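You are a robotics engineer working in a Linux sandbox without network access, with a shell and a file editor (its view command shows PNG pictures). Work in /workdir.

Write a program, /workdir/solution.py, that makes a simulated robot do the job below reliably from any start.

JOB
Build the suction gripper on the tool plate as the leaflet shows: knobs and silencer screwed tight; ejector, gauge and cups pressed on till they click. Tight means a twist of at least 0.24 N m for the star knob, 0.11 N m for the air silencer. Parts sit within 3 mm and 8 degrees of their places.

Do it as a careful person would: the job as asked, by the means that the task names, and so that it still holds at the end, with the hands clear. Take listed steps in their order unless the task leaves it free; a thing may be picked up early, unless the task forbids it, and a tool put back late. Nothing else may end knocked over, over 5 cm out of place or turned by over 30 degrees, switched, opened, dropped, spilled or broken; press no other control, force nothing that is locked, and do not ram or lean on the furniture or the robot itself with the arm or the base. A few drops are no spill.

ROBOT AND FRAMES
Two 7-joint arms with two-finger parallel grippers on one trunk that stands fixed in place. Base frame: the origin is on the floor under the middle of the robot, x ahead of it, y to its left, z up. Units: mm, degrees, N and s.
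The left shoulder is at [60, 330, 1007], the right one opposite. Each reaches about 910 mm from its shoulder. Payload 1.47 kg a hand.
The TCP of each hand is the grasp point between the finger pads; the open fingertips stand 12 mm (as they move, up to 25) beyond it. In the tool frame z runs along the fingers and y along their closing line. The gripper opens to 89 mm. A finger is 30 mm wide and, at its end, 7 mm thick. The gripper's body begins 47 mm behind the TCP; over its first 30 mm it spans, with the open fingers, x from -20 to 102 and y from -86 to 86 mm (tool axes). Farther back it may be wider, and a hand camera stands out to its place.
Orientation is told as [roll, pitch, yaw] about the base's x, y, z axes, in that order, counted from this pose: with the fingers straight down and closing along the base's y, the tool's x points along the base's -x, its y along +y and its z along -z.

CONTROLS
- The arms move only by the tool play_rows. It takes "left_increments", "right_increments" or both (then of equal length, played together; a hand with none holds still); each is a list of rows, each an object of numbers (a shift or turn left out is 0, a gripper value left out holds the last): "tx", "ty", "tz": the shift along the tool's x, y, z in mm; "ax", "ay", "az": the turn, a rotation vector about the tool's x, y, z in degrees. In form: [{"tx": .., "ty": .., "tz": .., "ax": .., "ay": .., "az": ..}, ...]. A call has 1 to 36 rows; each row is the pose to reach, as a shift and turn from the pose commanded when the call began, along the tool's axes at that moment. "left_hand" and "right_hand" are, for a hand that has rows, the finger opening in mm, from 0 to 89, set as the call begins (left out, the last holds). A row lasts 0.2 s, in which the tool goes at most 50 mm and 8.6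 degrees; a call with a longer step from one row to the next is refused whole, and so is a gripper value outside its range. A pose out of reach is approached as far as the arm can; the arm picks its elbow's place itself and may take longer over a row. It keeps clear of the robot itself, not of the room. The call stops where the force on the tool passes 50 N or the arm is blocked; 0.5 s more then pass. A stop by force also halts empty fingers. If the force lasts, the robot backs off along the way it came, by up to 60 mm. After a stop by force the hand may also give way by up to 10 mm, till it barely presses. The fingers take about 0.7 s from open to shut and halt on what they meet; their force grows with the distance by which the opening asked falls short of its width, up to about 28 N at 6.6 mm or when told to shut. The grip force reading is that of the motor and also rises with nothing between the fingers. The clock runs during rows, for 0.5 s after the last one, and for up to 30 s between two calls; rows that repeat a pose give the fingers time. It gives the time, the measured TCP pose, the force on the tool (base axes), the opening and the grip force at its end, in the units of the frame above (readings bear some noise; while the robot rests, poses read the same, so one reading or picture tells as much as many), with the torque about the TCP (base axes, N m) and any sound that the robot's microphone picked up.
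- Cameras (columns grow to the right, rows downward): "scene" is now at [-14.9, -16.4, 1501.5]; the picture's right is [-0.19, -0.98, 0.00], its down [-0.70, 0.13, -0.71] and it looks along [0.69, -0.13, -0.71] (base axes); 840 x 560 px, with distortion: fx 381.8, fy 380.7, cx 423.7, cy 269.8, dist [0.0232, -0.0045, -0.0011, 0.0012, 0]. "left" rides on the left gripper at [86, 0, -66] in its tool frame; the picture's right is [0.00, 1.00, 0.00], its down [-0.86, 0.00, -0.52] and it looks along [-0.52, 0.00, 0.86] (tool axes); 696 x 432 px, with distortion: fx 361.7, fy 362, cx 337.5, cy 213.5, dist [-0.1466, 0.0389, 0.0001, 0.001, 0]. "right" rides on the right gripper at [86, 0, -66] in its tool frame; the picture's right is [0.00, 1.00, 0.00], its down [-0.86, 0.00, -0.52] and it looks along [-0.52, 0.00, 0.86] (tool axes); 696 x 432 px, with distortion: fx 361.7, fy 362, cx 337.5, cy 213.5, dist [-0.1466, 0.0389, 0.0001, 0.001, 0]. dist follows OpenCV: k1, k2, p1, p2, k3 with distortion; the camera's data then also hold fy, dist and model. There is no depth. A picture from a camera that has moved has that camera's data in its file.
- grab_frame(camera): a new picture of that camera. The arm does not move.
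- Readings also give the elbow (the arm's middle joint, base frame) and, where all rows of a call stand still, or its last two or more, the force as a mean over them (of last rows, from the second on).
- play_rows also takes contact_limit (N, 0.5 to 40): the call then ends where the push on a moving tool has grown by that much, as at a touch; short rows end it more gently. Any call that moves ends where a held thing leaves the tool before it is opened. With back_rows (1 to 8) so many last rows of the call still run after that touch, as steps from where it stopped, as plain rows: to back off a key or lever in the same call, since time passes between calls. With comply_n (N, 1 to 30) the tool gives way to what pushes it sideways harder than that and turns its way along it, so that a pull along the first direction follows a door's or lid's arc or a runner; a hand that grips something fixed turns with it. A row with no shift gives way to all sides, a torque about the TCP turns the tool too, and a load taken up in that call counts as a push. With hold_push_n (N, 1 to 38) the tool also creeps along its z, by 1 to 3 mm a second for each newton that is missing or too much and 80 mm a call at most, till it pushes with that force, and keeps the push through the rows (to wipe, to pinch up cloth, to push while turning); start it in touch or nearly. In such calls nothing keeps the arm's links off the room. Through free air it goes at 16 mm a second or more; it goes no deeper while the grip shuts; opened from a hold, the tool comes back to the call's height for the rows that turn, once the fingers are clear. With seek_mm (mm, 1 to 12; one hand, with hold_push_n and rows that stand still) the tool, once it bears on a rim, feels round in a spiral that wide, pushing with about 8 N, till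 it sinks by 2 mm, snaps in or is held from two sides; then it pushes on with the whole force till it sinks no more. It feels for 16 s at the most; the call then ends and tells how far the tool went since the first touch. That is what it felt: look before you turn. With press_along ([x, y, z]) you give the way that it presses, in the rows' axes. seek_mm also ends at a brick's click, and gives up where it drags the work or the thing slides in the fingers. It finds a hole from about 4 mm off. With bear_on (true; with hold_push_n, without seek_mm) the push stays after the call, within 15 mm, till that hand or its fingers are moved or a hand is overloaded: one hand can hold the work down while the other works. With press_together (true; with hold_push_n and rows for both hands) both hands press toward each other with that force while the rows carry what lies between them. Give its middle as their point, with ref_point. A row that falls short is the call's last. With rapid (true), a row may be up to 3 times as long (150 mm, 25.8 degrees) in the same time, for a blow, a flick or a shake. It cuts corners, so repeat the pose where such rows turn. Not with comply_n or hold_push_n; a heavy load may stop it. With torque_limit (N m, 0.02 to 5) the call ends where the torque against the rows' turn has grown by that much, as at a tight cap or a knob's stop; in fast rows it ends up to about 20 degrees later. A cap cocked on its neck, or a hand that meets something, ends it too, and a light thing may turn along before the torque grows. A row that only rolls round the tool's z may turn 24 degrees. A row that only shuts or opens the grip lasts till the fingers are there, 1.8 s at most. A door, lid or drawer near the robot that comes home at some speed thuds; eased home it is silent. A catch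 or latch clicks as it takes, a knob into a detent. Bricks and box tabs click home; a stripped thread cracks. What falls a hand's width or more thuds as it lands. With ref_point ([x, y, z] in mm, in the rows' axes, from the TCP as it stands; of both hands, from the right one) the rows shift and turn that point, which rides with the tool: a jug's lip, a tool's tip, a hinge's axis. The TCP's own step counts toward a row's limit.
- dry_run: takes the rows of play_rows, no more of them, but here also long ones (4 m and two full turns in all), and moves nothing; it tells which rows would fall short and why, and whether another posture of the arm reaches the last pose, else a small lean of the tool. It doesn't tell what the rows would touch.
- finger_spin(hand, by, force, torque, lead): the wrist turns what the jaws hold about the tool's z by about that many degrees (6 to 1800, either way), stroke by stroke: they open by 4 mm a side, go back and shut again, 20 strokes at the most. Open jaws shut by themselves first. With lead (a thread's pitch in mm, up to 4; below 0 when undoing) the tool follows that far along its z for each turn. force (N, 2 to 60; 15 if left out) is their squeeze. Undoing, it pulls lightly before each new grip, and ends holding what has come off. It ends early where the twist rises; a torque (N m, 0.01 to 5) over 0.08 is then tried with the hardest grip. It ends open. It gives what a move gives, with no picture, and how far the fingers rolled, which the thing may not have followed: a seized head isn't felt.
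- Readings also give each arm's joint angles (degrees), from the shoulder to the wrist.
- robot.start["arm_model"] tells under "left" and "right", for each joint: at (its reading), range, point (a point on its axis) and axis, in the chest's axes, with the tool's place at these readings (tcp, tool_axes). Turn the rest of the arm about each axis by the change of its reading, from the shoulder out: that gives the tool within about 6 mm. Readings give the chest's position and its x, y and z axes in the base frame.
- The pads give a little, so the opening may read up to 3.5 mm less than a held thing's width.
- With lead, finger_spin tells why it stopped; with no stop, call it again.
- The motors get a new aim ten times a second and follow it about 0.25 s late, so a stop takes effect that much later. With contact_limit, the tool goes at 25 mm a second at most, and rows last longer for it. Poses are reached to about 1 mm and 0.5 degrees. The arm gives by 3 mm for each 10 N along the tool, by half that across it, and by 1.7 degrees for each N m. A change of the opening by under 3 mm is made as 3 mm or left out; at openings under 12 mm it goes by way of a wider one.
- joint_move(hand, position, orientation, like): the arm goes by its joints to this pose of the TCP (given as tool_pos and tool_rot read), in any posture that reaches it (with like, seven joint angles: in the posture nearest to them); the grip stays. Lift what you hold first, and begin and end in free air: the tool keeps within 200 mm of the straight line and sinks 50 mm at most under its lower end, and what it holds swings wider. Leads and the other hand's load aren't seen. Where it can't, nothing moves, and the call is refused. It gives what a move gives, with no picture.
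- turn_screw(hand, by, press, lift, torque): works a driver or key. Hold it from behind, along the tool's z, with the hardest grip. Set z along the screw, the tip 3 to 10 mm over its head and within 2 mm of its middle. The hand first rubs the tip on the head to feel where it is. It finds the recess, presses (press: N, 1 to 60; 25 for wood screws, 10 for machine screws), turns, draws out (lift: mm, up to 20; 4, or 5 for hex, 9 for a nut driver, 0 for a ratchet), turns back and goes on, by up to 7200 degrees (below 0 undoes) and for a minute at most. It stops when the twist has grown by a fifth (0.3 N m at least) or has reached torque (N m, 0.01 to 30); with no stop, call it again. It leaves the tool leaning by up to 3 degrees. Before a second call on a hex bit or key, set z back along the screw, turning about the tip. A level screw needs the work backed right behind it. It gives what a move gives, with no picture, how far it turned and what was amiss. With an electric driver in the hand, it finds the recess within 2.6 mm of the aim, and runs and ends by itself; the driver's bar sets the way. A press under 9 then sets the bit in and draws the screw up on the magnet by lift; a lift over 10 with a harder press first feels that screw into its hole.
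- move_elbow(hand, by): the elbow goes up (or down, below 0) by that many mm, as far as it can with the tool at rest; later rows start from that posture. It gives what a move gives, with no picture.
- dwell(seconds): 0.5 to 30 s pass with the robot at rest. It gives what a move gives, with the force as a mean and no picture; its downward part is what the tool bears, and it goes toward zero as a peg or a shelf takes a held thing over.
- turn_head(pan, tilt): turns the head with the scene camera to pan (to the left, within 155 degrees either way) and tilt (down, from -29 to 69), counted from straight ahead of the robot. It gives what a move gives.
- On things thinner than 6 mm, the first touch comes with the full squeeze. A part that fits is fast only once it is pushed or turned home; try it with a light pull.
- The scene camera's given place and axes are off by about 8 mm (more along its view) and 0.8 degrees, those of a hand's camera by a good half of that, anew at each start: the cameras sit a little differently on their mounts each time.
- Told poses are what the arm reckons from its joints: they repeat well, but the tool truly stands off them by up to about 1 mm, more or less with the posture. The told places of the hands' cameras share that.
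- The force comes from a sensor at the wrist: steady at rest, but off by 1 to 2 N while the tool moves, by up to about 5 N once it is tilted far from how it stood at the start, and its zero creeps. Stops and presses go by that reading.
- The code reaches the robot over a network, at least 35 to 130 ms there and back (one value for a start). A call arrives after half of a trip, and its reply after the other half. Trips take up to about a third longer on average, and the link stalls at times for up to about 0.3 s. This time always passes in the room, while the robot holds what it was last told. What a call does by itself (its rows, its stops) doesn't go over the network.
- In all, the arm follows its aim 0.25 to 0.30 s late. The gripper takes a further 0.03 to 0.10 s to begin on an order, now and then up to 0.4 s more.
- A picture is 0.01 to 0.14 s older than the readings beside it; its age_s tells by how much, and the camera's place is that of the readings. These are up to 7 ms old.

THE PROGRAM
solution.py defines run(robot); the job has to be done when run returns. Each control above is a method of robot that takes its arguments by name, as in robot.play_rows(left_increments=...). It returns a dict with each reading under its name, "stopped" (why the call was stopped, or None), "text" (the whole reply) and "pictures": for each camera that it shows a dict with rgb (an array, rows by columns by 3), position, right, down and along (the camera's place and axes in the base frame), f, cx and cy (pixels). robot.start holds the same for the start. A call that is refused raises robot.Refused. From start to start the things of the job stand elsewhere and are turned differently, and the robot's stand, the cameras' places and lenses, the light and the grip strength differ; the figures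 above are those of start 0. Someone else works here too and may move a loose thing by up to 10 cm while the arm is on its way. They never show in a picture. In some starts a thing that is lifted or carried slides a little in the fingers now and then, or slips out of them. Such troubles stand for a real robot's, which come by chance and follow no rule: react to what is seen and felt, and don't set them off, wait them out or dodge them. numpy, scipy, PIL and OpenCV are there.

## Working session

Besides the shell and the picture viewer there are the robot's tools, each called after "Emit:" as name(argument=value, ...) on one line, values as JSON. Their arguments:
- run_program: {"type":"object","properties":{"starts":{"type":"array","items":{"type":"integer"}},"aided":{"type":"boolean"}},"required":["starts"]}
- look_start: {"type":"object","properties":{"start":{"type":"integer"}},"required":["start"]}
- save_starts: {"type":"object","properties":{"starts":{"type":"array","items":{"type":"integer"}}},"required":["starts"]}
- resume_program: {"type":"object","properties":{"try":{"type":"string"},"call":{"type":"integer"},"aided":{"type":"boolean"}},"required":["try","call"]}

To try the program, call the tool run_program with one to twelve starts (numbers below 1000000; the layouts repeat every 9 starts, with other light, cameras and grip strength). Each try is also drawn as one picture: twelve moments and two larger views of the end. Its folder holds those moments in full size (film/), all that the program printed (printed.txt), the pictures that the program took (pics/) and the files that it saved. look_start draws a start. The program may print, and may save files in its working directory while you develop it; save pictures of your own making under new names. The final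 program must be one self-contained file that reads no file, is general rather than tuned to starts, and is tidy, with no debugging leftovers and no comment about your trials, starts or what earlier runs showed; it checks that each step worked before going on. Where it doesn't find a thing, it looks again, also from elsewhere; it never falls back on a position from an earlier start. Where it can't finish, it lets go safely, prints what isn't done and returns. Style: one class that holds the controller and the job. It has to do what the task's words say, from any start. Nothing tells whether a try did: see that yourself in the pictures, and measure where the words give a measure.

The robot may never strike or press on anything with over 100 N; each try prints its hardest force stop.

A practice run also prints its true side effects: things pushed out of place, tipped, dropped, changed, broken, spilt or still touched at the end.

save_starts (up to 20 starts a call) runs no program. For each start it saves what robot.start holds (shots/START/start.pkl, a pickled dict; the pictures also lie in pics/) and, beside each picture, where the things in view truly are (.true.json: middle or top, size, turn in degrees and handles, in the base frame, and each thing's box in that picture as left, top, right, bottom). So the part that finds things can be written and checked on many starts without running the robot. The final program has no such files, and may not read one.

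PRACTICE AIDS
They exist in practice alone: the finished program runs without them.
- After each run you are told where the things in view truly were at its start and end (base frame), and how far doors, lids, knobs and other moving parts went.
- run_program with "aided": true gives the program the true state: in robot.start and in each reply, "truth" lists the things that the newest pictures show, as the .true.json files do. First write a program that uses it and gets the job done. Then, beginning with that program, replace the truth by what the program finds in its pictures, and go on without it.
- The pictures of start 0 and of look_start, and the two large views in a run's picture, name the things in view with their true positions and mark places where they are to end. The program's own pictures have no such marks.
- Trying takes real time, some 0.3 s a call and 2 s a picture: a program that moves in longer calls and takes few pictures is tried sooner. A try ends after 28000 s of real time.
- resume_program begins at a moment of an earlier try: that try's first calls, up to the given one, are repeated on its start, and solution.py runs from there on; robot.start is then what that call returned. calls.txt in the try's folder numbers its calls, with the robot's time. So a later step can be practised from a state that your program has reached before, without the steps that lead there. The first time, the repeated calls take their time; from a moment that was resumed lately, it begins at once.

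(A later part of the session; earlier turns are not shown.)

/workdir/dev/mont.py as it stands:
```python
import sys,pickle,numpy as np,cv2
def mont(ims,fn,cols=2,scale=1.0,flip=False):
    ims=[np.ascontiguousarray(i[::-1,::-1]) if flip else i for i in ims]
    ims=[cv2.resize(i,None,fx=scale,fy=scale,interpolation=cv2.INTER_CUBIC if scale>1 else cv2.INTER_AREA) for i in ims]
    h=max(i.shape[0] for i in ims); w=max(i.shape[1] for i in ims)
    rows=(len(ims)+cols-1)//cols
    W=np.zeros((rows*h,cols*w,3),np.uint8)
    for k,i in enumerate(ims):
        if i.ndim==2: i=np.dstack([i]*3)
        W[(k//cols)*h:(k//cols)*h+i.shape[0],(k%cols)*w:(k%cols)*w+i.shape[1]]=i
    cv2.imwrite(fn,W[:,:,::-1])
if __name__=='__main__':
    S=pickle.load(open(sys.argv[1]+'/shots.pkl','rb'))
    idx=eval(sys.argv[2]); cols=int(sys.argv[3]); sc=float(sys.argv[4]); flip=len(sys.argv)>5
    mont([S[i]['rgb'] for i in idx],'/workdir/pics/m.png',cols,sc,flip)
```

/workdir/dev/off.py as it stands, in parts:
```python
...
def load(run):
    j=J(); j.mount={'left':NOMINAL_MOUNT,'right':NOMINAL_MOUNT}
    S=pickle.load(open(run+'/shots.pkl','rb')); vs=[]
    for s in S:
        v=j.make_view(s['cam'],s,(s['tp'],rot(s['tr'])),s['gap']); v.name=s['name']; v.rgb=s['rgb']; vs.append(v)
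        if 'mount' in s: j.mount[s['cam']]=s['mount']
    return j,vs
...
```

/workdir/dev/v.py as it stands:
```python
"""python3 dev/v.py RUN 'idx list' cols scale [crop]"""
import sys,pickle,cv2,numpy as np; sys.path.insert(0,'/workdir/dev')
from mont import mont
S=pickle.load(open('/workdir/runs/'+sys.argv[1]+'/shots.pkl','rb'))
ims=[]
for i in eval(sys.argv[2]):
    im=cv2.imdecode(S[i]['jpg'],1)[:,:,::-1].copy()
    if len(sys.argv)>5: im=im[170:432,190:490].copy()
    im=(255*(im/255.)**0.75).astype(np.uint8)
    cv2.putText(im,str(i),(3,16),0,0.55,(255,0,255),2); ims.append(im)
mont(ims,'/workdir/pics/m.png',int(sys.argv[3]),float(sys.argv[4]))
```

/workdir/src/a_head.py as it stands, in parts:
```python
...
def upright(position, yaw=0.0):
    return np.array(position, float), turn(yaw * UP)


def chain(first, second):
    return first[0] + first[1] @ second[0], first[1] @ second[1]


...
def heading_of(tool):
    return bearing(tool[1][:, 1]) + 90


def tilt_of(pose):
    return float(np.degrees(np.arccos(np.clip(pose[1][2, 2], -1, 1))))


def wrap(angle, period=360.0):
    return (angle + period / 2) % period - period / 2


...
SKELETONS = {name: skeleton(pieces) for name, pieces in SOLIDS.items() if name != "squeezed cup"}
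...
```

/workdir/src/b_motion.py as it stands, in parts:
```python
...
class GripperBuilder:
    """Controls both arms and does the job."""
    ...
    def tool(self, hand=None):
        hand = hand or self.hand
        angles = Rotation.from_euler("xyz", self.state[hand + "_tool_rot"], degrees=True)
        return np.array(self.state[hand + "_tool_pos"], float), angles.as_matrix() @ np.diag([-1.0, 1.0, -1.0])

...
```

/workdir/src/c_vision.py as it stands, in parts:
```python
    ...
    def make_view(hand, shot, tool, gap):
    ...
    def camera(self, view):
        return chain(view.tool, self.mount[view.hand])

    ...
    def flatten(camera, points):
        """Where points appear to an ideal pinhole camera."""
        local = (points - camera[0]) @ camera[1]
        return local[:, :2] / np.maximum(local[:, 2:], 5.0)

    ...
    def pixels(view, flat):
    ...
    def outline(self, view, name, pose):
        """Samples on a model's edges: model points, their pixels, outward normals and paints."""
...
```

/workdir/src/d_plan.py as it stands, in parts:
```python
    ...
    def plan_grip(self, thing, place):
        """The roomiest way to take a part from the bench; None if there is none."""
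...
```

Emit:
resume_program(try="020_start0", call=453, aided=true)

```text
start 0: the program ran to its end; ended at 1469 s after 357 calls; force stops 0; side effects: none; picture: runs/021_start0/film.png
truly, at the start (base frame, mm): cup arm middle [673.0, 124.0, 778.0], turned 30.0 degrees; guide bush middle [611.0, -167.0, 748.0], turned 86.0 degrees; coil spring middle [611.0, -103.0, 753.0], turned 106.0 degrees; guide bush middle [550.0, -179.0, 748.0], turned 103.0 degrees; coil spring middle [529.0, -226.0, 753.0], turned 95.0 degrees; cup arm middle [750.0, 245.0, 778.0], turned -3.0 degrees; guide bush middle [530.0, -301.0, 748.0], turned 67.0 degrees; coil spring middle [656.0, -265.0, 753.0], turned 64.0 degrees; guide bush middle [550.0, -356.0, 748.0], turned 119.0 degrees; coil spring middle [749.0, -297.0, 753.0], turned 79.0 degrees; star knob middle [532.0, 306.0, 751.0], turned 61.0 degrees; suction cup middle [739.0, -249.0, 760.0], turned 88.0 degrees; suction cup middle [587.0, -254.0, 760.0], turned 85.0 degrees; star knob middle [544.0, 388.0, 751.0], turned 120.0 degrees; suction cup middle [700.0, -155.0, 760.0], turned 113.0 degrees; suction cup middle [719.0, -365.0, 760.0], turned 117.0 degrees
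truly, at the end (base frame, mm): cup arm middle [640.0, -20.0, 823.0], turned -90.0 degrees; guide bush middle [641.0, -117.0, 814.0], turned 57.0 degrees; coil spring middle [611.0, -103.0, 753.0], turned 106.0 degrees; guide bush middle [639.0, 77.0, 814.0], turned 143.0 degrees; coil spring middle [780.0, -117.0, 835.0], turned 123.0 degrees; cup arm middle [780.0, -20.0, 823.0], turned -90.0 degrees; guide bush middle [780.0, -118.0, 814.0], turned 87.0 degrees; coil spring middle [780.0, 77.0, 835.0], turned 74.0 degrees; guide bush middle [780.0, 77.0, 814.0], turned 149.0 degrees; coil spring middle [639.0, 77.0, 835.0], turned 119.0 degrees; star knob middle [780.0, -20.0, 812.0], turned 30.0 degrees; suction cup middle [737.0, -244.0, 760.0], turned 88.0 degrees; suction cup middle [587.0, -254.0, 760.0], turned 85.0 degrees; star knob middle [673.0, -26.0, 803.0], turned -85.0 degrees; suction cup middle [700.0, -155.0, 760.0], turned 113.0 degrees; suction cup middle [719.0, -365.0, 760.0], turned 117.0 degrees
43 STEP 14 spring [-70. -98.  37.]
 735  1343   pick spring (611.9 -102.6 740.5 y0 t0) hd -30 tilt 40 room 4.2 
 748  1361   PICK FAILED None 31.0
 748  1361   pick spring (611.9 -103.3 740.4 y0 t0) hd -30 tilt 40 room 4.0 
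 761  1379   PICK FAILED None 31.3
 761  1379   pick spring (611.7 -103.0 740.5 y0 t0) hd -30 tilt 40 room 4.3 
 774  1397   PICK FAILED None 31.0
 796  1431   notice #51 +spring[1018 -254]
Trouble: no spring was found that could be picked up
Traceback (most recent call last):
  File "solution.py", line 1101, in build
    self.do_step(name, upright([x, y, PARTS[name].seat], yaw))
    ~~~~~~~~~~~~^^^^^^^^^^^^^^^^^^^^^^^^^^^^^^^^^^^^^^^^^^^^^^
  File "solution.py", line 1191, in do_step
    self.cp(len(self.fitted)); self.log('STEP',len(self.fitted),name,spot[0]); return super().do_step(name,spot)
                                                                                      ~~~~~~~~~~~~~~~^^^^^^^^^^^
  File "solution.py", line 1086, in do_step
    self.put_on(name, spot)
    ~~~~~~~~~~~^^^^^^^^^^^^
  File "solution.py", line 1036, in put_on
    self.fetch(name, chain(self.plate, spot))
    ~~~~~~~~~~^^^^^^^^^^^^^^^^^^^^^^^^^^^^^^^
  File "solution.py", line 859, in fetch
    raise Trouble(f"no {name} was found that could be picked up")
<run_path>.Trouble: no spring was found that could be picked up

During handling of the above exception, another exception occurred:

Traceback (most recent call last):
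  File "solution.py", line 1195, in run
    j.build(); j.log('DONE real %.0f'%(time.time()-j.t0))
    ~~~~~~~^^
  File "solution.py", line 1108, in build
    self.let_go(name)
    ~~~~~~~~~~~^^^^^^
  File "solution.py", line 928, in let_go
    self.set_gap(max(self.gap(), PARTS[name].width) + 10)
    ~~~~~~~~~~~~^^^^^^^^^^^^^^^^^^^^^^^^^^^^^^^^^^^^^^^^^
  File "solution.py", line 323, in set_gap
    self.play({self.hand: [self.here] * 2}, gap)
    ~~~~~~~~~^^^^^^^^^^^^^^^^^^^^^^^^^^^^^^^^^^^
  File "solution.py", line 1148, in play
    r=super().play(paths,gap,**o)
  File "solution.py", line 294, in play
    self.state = self.robot.play_rows(**order)
                 ~~~~~~~~~~~~~~~~~~~~^^^^^^^^^
  File "solution.py", line 1120, in g
    s.n+=1; s.last=f(**kw); return s.last
                   ~^^^^^^
Refused: 98.9 is not a number from 0 to 89
```

```bash
cd /workdir && grep -v "== cp" runs/021_start0/printed.txt | head -100 | cut -c1-200
```

```text
 453   880 STEP 5 silencer [  0. -25.  26.]
 453   880   pick silencer (894.7 300.8 739.9 y0 t0) hd 0 tilt 45 room 26.5 
 467   915    load #2 [0.3 0.2 0. ] sup 0.82/55 gap 24.8 
 470   921    load #3 [0. 0. 0.] sup 0.49/55 gap 24.8 
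 470   921    measure #3 [0.4 0.5 0. ] 0.2  hd 8
 474   926      touch [-0.4 -0.3  5.6] F [0.  0.1 0. ] gap 24.8
 521  1037    screw 18 -0.01 -0.03 -0.06 -0.02 -0.02 -0.01 -0.03 -0.09 -0.04 -0.03 -0.04 -0.03 -0.04 -0.05 0.40 0.29 0.32 0.41
 523  1040 STEP 6 gauge [ 0. 29. 26.]
 523  1040   pick gauge (810.2 388.9 739.8 y-114 t0) hd 0 tilt 35 room 417.2 
 537  1056    load #6 [ 0.   0.3 -0. ] sup 0.95/85 gap 35.6 
 540  1063    load #7 [-0.1 -0.1  0. ] sup 0.94/86 gap 35.6 
 540  1063    measure #7 [-2.1 -0.2  0. ] -0.0  hd -19
 542  1066      touch [1.8 0.9 1.2] F [2.9 1.  0.8] gap 35.6
 547  1072    ! ['heard: snap']
 554  1081    press 6/1.2 9/1.1 13/1.0 16/0.9 19/-0.3 rise -0.2
 556  1083 STEP 7 bush [70. 98. 21.]
 556  1083   pick bush (549.6 -356.4 740.5 y0 t0) hd 0 tilt 40 room 29.8 
 569  1100    load #10 [-0.1 -0.3  0. ] sup 0.87/69 gap 18.7  true [-0.7  0.5  7.4] tilt 0
 572  1107    load #11 [0.1 0.  0. ] sup 0.80/69 gap 18.7  true [-0.9 -0.1  7.5] tilt 0
 572  1107    measure #11 [ 0.3 -0.1  0. ] 0.1  hd 30
 578  1114      touch [ 0.2 -0.9 52. ] F [-1.7  0.8 -0.4] gap 18.7
 580  1117      touch [ 1.2  0.1 54.1] F [-0.4  1.8 -0.1] gap 18.7
 582  1120      touch [ 1.6  1.8 54.7] F [-0.5  1.8  0.7] gap 18.7
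 584  1122      touch [ 0.   1.7 54.8] F [-0.4  1.6  1. ] gap 18.7
 586  1128      free [-0.3 -0.7  0.3] F [-0.5 -1.4  3.6] gap 18.7
 588  1132 STEP 8 bush [ 70. -98.  21.]
 588  1132   pick bush (530.5 -301.0 740.5 y0 t0) hd 0 tilt 40 room 14.3 
 602  1149    load #14 [-0.4 -0.3 -0. ] sup 0.91/68 gap 18.7  true [-0.4  1.1  7.4] tilt 0
 605  1156    load #15 [ 0.1  0.1 -0. ] sup 0.90/68 gap 18.7  true [-0.1  0.3  6.9] tilt 0
 605  1156    measure #15 [ 0.3 -0.2  0. ] 0.0  hd 20
 610  1165      free [0.1 0.5 0.6] F [-1.9  1.8  4. ] gap 18.7
 612  1168 STEP 9 bush [-70.  98.  21.]
 612  1168   pick bush (550.8 -179.3 740.5 y0 t0) hd -10 tilt 40 room 11.5 
 625  1183    load #18 [-0.1 -0.2  0. ] sup 0.93/68 gap 18.7  true [-0.1  0.1  7.4] tilt 0
 628  1188    load #19 [ 0.2  0.1 -0. ] sup 0.84/68 gap 18.7  true [-0.8  0.1  7. ] tilt 0
 628  1188    measure #19 [-0.4 -0.   0. ] 0.3  hd 30
 633  1197      free [ 0.7 -0.2  0.3] F [-2.2  0.6  3.5] gap 18.7
 635  1200 STEP 10 bush [-70. -98.  21.]
 635  1200   pick bush (611.8 -167.0 740.7 y0 t0) hd 50 tilt 40 room 13.6 
 648  1214    load #22 [ 0.3 -0.2  0. ] sup 0.96/68 gap 18.7  true [-0.5  0.1  7.3] tilt 0
 651  1219    load #23 [ 0.2  0.1 -0. ] sup 0.88/68 gap 18.7  true [-0.6  0.4  7.4] tilt 0
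 651  1219    measure #23 [-0.3  0.5  0. ] -0.2  hd 20
 656  1228      free [0.6 0.5 0.3] F [-1.6  1.5  3.8] gap 18.7
 658  1231 STEP 11 spring [70. 98. 37.]
 658  1231   pick spring (656.6 -266.1 740.5 y0 t0) hd 10 tilt 40 room 11.6 
 671  1246    load #26 [ 0.5 -0.4  0. ] sup 0.66/35 gap 16.9  true [-0.9  0.6 12.5] tilt 0
 674  1252    load #27 [ 0.1 -0.1  0. ] sup 0.86/35 gap 16.9  true [-0.5  0.9 11.8] tilt 0
 674  1252    measure #27 [ 0.2 -0.3  0. ] 0.0  hd 20
 679  1258      touch [ 0.5 -0.5 37. ] F [-0.6  0.5 -0.5] gap 16.9
 681  1260      touch [ 1.1  0.  38.3] F [-0.9  1.2  0.3] gap 16.9
 683  1263      touch [ 1.2  2.1 38.8] F [-0.7  2.   0.6] gap 16.9
 685  1266      touch [ 0.7  2.4 38.6] F [-0.4  1.8  0.5] gap 16.9
 687  1269      touch [-0.3  1.  38.8] F [-0.9  1.7  0.6] gap 16.9
 689  1274      free [-0.  -0.6  0.6] F [-0.5  0.9  3.3] gap 16.9
 691  1276 STEP 12 spring [ 70. -98.  37.]
 691  1276   pick spring (529.1 -226.4 740.5 y0 t0) hd 0 tilt 40 room 11.7 
 704  1295    load #30 [-0.1 -0.4  0. ] sup 0.91/33 gap 16.9  true [-1.  -0.4 12.6] tilt 0
 707  1301    load #31 [ 0.  -0.1  0. ] sup 0.76/34 gap 16.6  true [-0.8  0.6 12.2] tilt 1
 707  1301    measure #31 [ 0.2 -0.2  0. ] 0.0  hd 20
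 710  1307      free [0.6 0.8 0.1] F [-1.5  1.6  3.2] gap 16.6
 712  1310 STEP 13 spring [-70.  98.  37.]
 712  1310   pick spring (749.0 -297.5 740.4 y0 t0) hd -10 tilt 40 room 6.8 
 725  1326    load #34 [ 0.5 -0.6  0. ] sup 0.82/34 gap 16.9  true [-0.8  0.3 13.5] tilt 0
 728  1332    load #35 [-0.  -0.1  0. ] sup 0.94/34 gap 16.9  true [-0.   0.7 13. ] tilt 0
 728  1332    measure #35 [-0.3  0.1  0. ] -0.1  hd 30
 733  1340      free [ 0.4 -0.2 -1. ] F [-0.5  2.   3.3] gap 16.9
 735  1343 STEP 14 spring [-70. -98.  37.]
 735  1343   pick spring (611.9 -102.6 740.5 y0 t0) hd -30 tilt 40 room 4.2 
 748  1361   PICK FAILED None 31.0
 748  1361   pick spring (611.9 -103.3 740.4 y0 t0) hd -30 tilt 40 room 4.0 
 761  1379   PICK FAILED None 31.3
 761  1379   pick spring (611.7 -103.0 740.5 y0 t0) hd -30 tilt 40 room 4.3 
 774  1397   PICK FAILED None 31.0
 796  1431   notice #51 +spring[1018 -254]
Trouble: no spring was found that could be picked up
Traceback (most recent call last):
  File "solution.py", line 1101, in build
    self.do_step(name, upright([x, y, PARTS[name].seat], yaw))
    ~~~~~~~~~~~~^^^^^^^^^^^^^^^^^^^^^^^^^^^^^^^^^^^^^^^^^^^^^^
  File "solution.py", line 1191, in do_step
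    self.cp(len(self.fitted)); self.log('STEP',len(self.fitted),name,spot[0]); return super().do_step(name,spot)
                                                                                      ~~~~~~~~~~~~~~~^^^^^^^^^^^
  File "solution.py", line 1086, in do_step
    self.put_on(name, spot)
    ~~~~~~~~~~~^^^^^^^^^^^^
  File "solution.py", line 1036, in put_on
    self.fetch(name, chain(self.plate, spot))
    ~~~~~~~~~~^^^^^^^^^^^^^^^^^^^^^^^^^^^^^^^
  File "solution.py", line 859, in fetch
    raise Trouble(f"no {name} was found that could be picked up")
<run_path>.Trouble: no spring was found that could be picked up

During handling of the above exception, another exception occurred:

Traceback (most recent call last):
  File "solution.py", line 1195, in run
    j.build(); j.log('DONE real %.0f'%(time.time()-j.t0))
    ~~~~~~~^^
  File "solution.py", line 1108, in build
    self.let_go(name)
```

View /workdir/runs/021_start0/film.png

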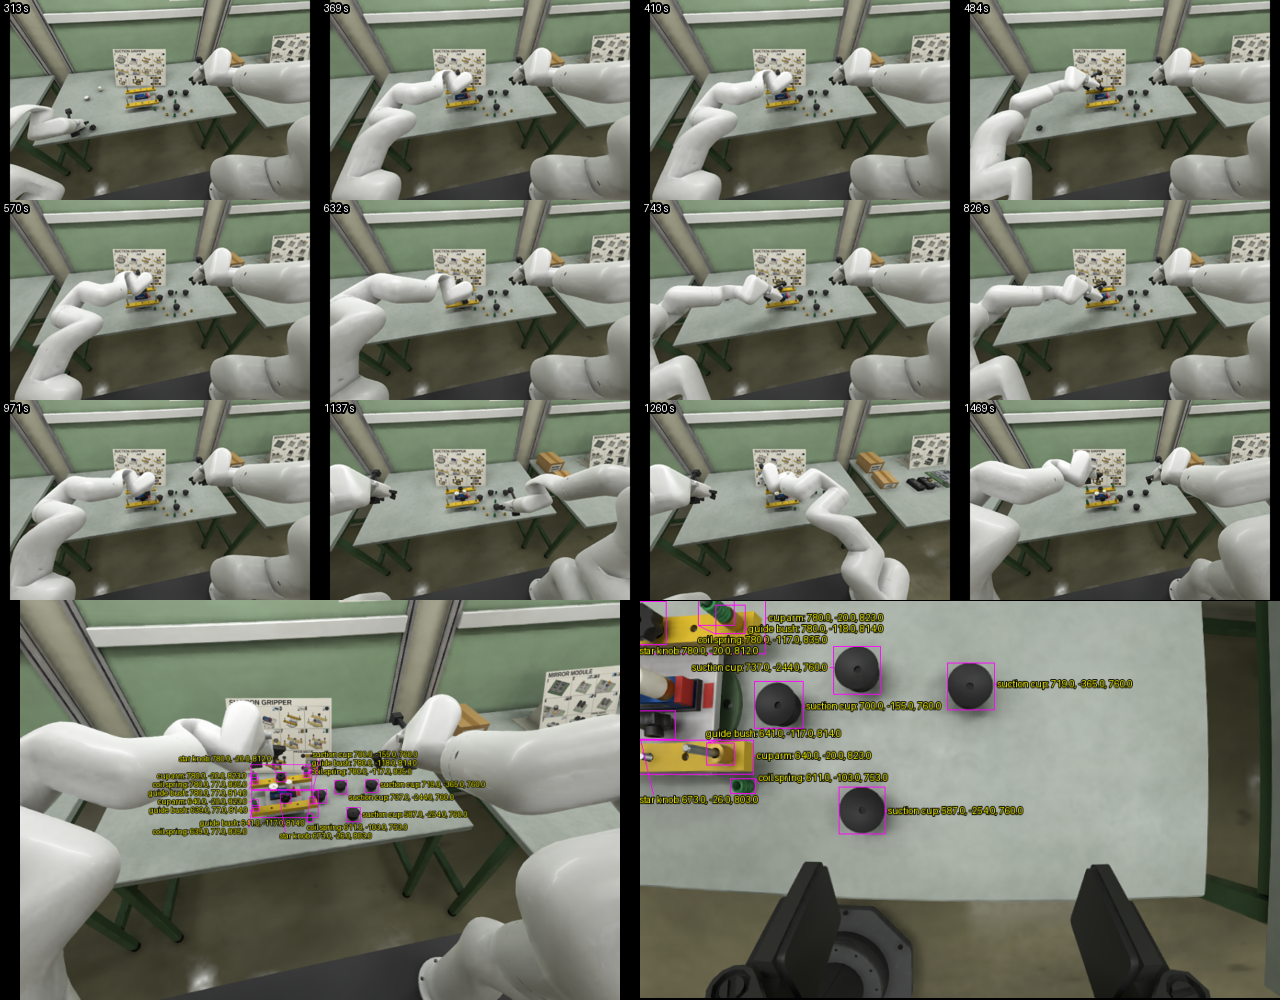

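```bash
cd /workdir && python3 - <<'E'
import pickle
S=pickle.load(open('runs/021_start0/shots.pkl','rb'))
for i,s in enumerate(S[:14]):
    print(i,s['by'],[(t['centre'],t['yaw'],t['tilt']) for t in s['truth'] if 'knob' in t['name']])
for i,s in enumerate(S[28:42],28):
    print(i,s['by'],[(t['centre']) for t in s['truth'] if 'suction' in t['name']])
E
python3 dev/v.py 021_start0 "[3,7,32,33,34,37]" 2 1
```

```text
0 pick_up [([780.0, -20.0, 812.0], 30.0, 0), ([673.0, -26.0, 803.0], -85.0, 90)]
1 pick_up [([780.0, -20.0, 812.0], 30.0, 0), ([673.0, -26.0, 803.0], -85.0, 90)]
2 pick_up [([780.0, -20.0, 812.0], 30.0, 0), ([673.0, -26.0, 803.0], -85.0, 90)]
3 bring [([780.0, -20.0, 812.0], 30.0, 0), ([673.0, -26.0, 803.0], -85.0, 90)]
4 pick_up [([780.0, -20.0, 812.0], 30.0, 0), ([673.0, -26.0, 803.0], -85.0, 90)]
5 pick_up [([780.0, -20.0, 812.0], 30.0, 0), ([673.0, -26.0, 803.0], -85.0, 90)]
6 pick_up [([780.0, -20.0, 812.0], 30.0, 0), ([673.0, -26.0, 803.0], -85.0, 90)]
7 bring [([780.0, -20.0, 812.0], 30.0, 0), ([673.0, -26.0, 803.0], -85.0, 90)]
8 pick_up [([780.0, -20.0, 812.0], 30.0, 0), ([673.0, -26.0, 803.0], -85.0, 90)]
9 pick_up [([780.0, -20.0, 812.0], 30.0, 0), ([673.0, -26.0, 803.0], -85.0, 90)]
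10 pick_up [([780.0, -20.0, 812.0], 30.0, 0), ([673.0, -26.0, 803.0], -85.0, 90)]
11 bring [([780.0, -20.0, 812.0], 30.0, 0), ([673.0, -26.0, 803.0], -85.0, 90)]
12 pick_up [([780.0, -20.0, 812.0], 30.0, 0), ([673.0, -26.0, 803.0], -85.0, 90)]
13 pick_up [([780.0, -20.0, 812.0], 30.0, 0), ([673.0, -26.0, 803.0], -85.0, 90)]
28 pick_up [[739.0, -249.0, 760.0], [587.0, -254.0, 760.0], [700.0, -155.0, 760.0], [719.0, -365.0, 760.0]]
29 pick_up [[739.0, -249.0, 760.0], [587.0, -254.0, 760.0], [700.0, -155.0, 760.0], [719.0, -365.0, 760.0]]
30 pick_up [[739.0, -249.0, 760.0], [587.0, -254.0, 760.0], [700.0, -155.0, 760.0], [719.0, -365.0, 760.0]]
31 bring [[739.0, -249.0, 760.0], [587.0, -254.0, 760.0], [700.0, -155.0, 760.0], [719.0, -365.0, 760.0]]
32 pick_up [[739.0, -249.0, 760.0], [587.0, -254.0, 760.0], [700.0, -155.0, 760.0], [719.0, -365.0, 760.0]]
33 pick_up [[739.0, -249.0, 760.0], [587.0, -254.0, 760.0], [700.0, -155.0, 760.0], [719.0, -365.0, 760.0]]
34 pick_up [[737.0, -244.0, 760.0], [587.0, -254.0, 760.0], [700.0, -155.0, 760.0], [719.0, -365.0, 760.0]]
35 bring [[737.0, -244.0, 760.0], [587.0, -254.0, 760.0], [700.0, -155.0, 760.0], [719.0, -365.0, 760.0]]
36 pick_up [[737.0, -244.0, 760.0], [587.0, -254.0, 760.0], [700.0, -155.0, 760.0], [719.0, -365.0, 760.0]]
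37 pick_up [[737.0, -244.0, 760.0], [587.0, -254.0, 760.0], [700.0, -155.0, 760.0], [719.0, -365.0, 760.0]]
38 pick_up [[737.0, -244.0, 760.0], [587.0, -254.0, 760.0], [700.0, -155.0, 760.0], [719.0, -365.0, 760.0]]
39 pick_up [[737.0, -244.0, 760.0], [587.0, -254.0, 760.0], [700.0, -155.0, 760.0], [719.0, -365.0, 760.0]]
40 pick_up [[737.0, -244.0, 760.0], [587.0, -254.0, 760.0], [700.0, -155.0, 760.0], [719.0, -365.0, 760.0]]
41 pick_up [[737.0, -244.0, 760.0], [587.0, -254.0, 760.0], [700.0, -155.0, 760.0], [719.0, -365.0, 760.0]]
```

View /workdir/pics/m.png

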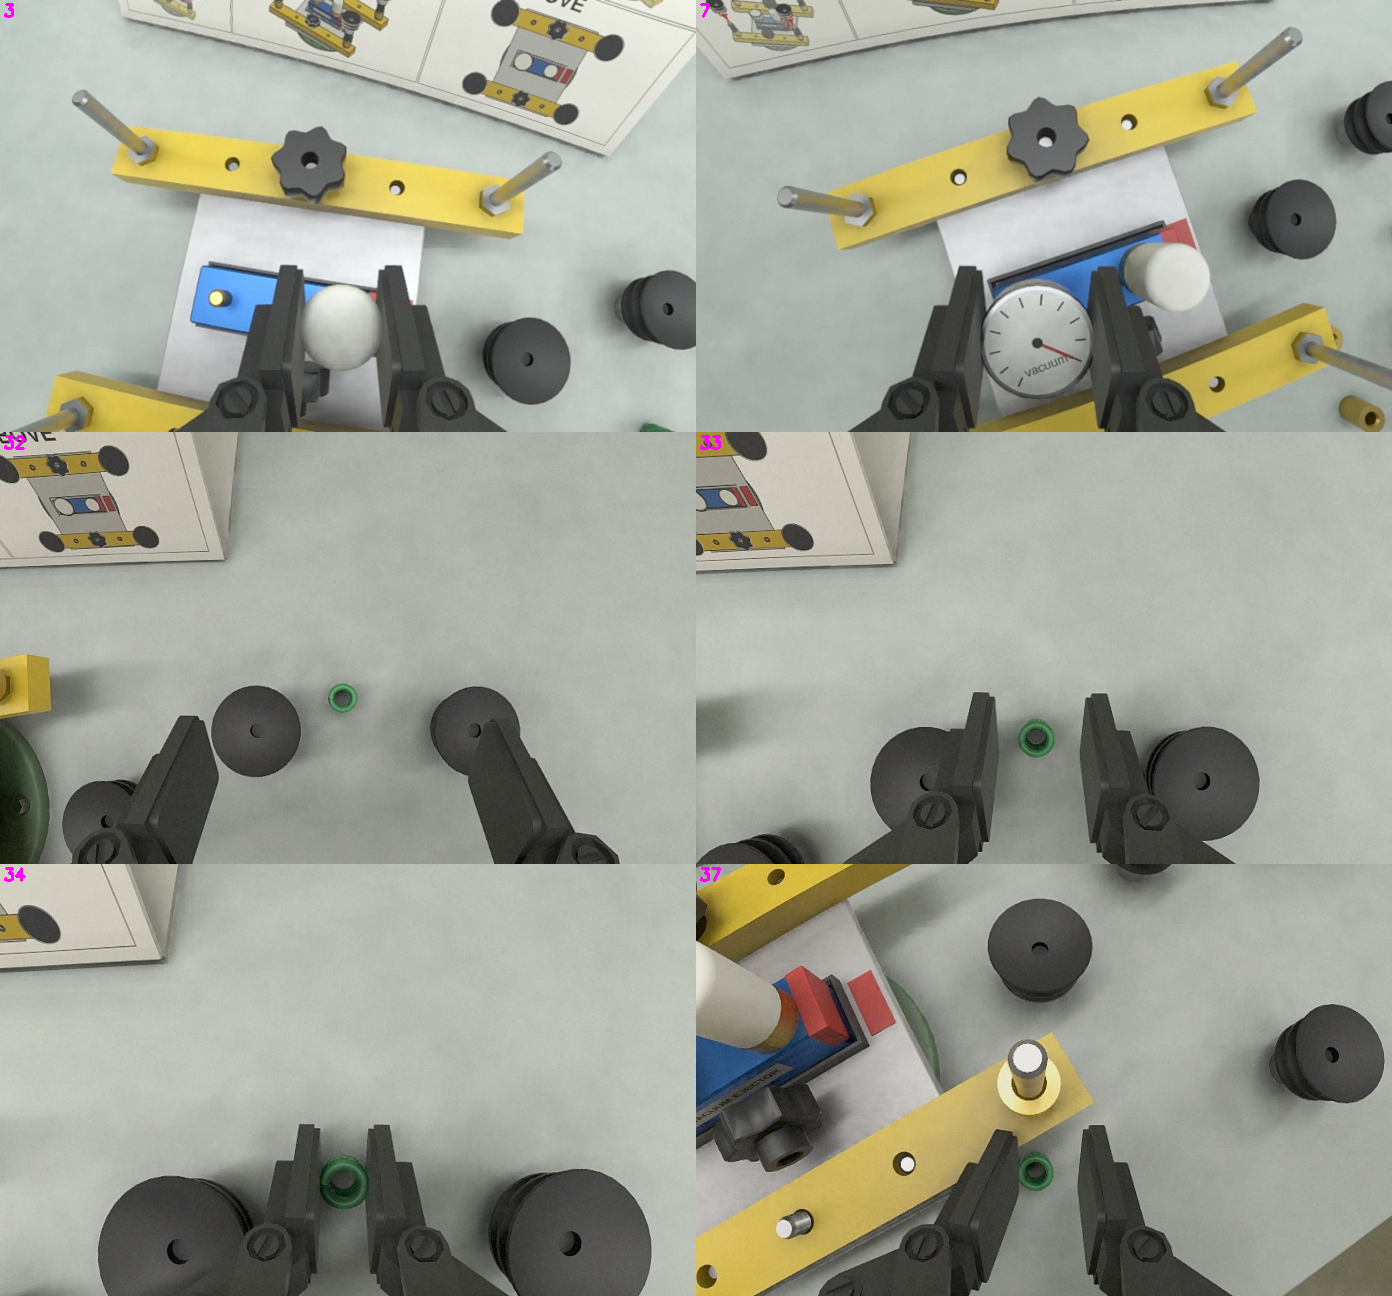

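```bash
cd /workdir && cat > dev/off.py <<'E'
import sys,pickle,json,glob,time,copy; sys.path.insert(0,'/workdir/dev')
from mont import mont
exec(''.join(open(f).read() for f in sorted(glob.glob('/workdir/src/[a-y]_*.py'))))
np.set_printoptions(precision=2,suppress=True,linewidth=170)
def shots(run): return pickle.load(open('/workdir/runs/'+run+'/shots.pkl','rb'))
def at(s):
    j=GripperBuilder.__new__(GripperBuilder); j.mount=s['mount']; j.plates=s['plates']; j.hand=s['cam']; j.load=copy.deepcopy(s['load']); j.loose=copy.deepcopy(s['loose']); j.fitted=list(s['fitted']); j.aim={s['cam']:s['tool']}
    j.state={s['cam']+'_finger_gap':s['gap']}
    rgb=cv2.imdecode(s['jpg'],1)[:,:,::-1]
    v=j.make_view(s['cam'],dict(s,rgb=rgb),s['tool'],s['gap']); v.rgb=rgb
    return j,v
def canvas(v,sc=2): return cv2.resize((255*np.clip(v.image/1.7,0,1)**0.7).astype(np.uint8),None,fx=sc,fy=sc,interpolation=cv2.INTER_CUBIC)
def dots(im,px,sc,col,r=0):
    for a in px:
        x,y=((a+.5)*sc-.5).round().astype(int)
        if 0<=x<im.shape[1] and 0<=y<im.shape[0]: cv2.circle(im,(int(x),int(y)),r,col,-1)
def proj(j,v,P): return j.pixels(v,j.flatten(j.camera(v),np.atleast_2d(P)))
def draw(j,v,items,sc=2,im=None):
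    im=canvas(v,sc) if im is None else im
    for model,pose in items:
        for sp,a,n,p in j.outline(v,model,pose): dots(im,a,sc,(255,0,255),1 if sc>2 else 0)
    return im
E
cat > dev/t6.py <<'E'
from off import *
S=shots('021_start0')
for i in (33,37):
    j,v=at(S[i]); print([(t.name,t.pose[0][:2].round()) for t in j.loose])
    for t in j.loose:
        if t.name=='spring':
            t0=time.time(); p=j.plan_grip(t,chain(j.plate,upright([-70,98,37]))); print(t.pose[0],wrap(heading_of(p.tool)),180-tilt_of(p.tool),p.room,p.way,time.time()-t0)
    print('actual',wrap(heading_of(v.tool)),180-tilt_of(v.tool),v.tool[0])
print({k:len(v) for k,v in SKELETONS.items()})
E
cd dev; python3 t6.py
```

```text
[('spring', array([ 749., -298.])), ('cup', array([ 719., -365.])), ('cup', array([ 739., -249.])), ('spring', array([ 612., -103.])), ('cup', array([ 587., -254.])), ('cup', array([ 700., -155.]))]
[ 748.97 -297.55  740.52] -10.0 39.99999999999997 6.750438690185547 [0. 0. 1.] 0.3789675235748291
[ 611.92 -102.57  740.5 ] -30.0 39.99999999999997 4.212669372558594 [0. 0. 1.] 2.2427921295166016
actual -9.9928373170344 40.00093598983324 [ 742.1 -297.2  817.7]
[('cup', array([ 719., -364.])), ('cup', array([ 738., -244.])), ('spring', array([ 612., -103.])), ('cup', array([ 587., -254.])), ('cup', array([ 700., -155.]))]
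[ 611.76 -103.02  740.55] -30.0 39.99999999999997 4.299076080322266 [0. 0. 1.] 2.3894290924072266
actual -30.055509584337074 39.70168177083596 [ 606.  -101.   816.8]
{'plate': 2146, 'ejector': 336, 'arm': 740, 'knob': 272, 'silencer': 303, 'gauge': 218, 'bush': 122, 'spring': 147, 'cup': 389}
```

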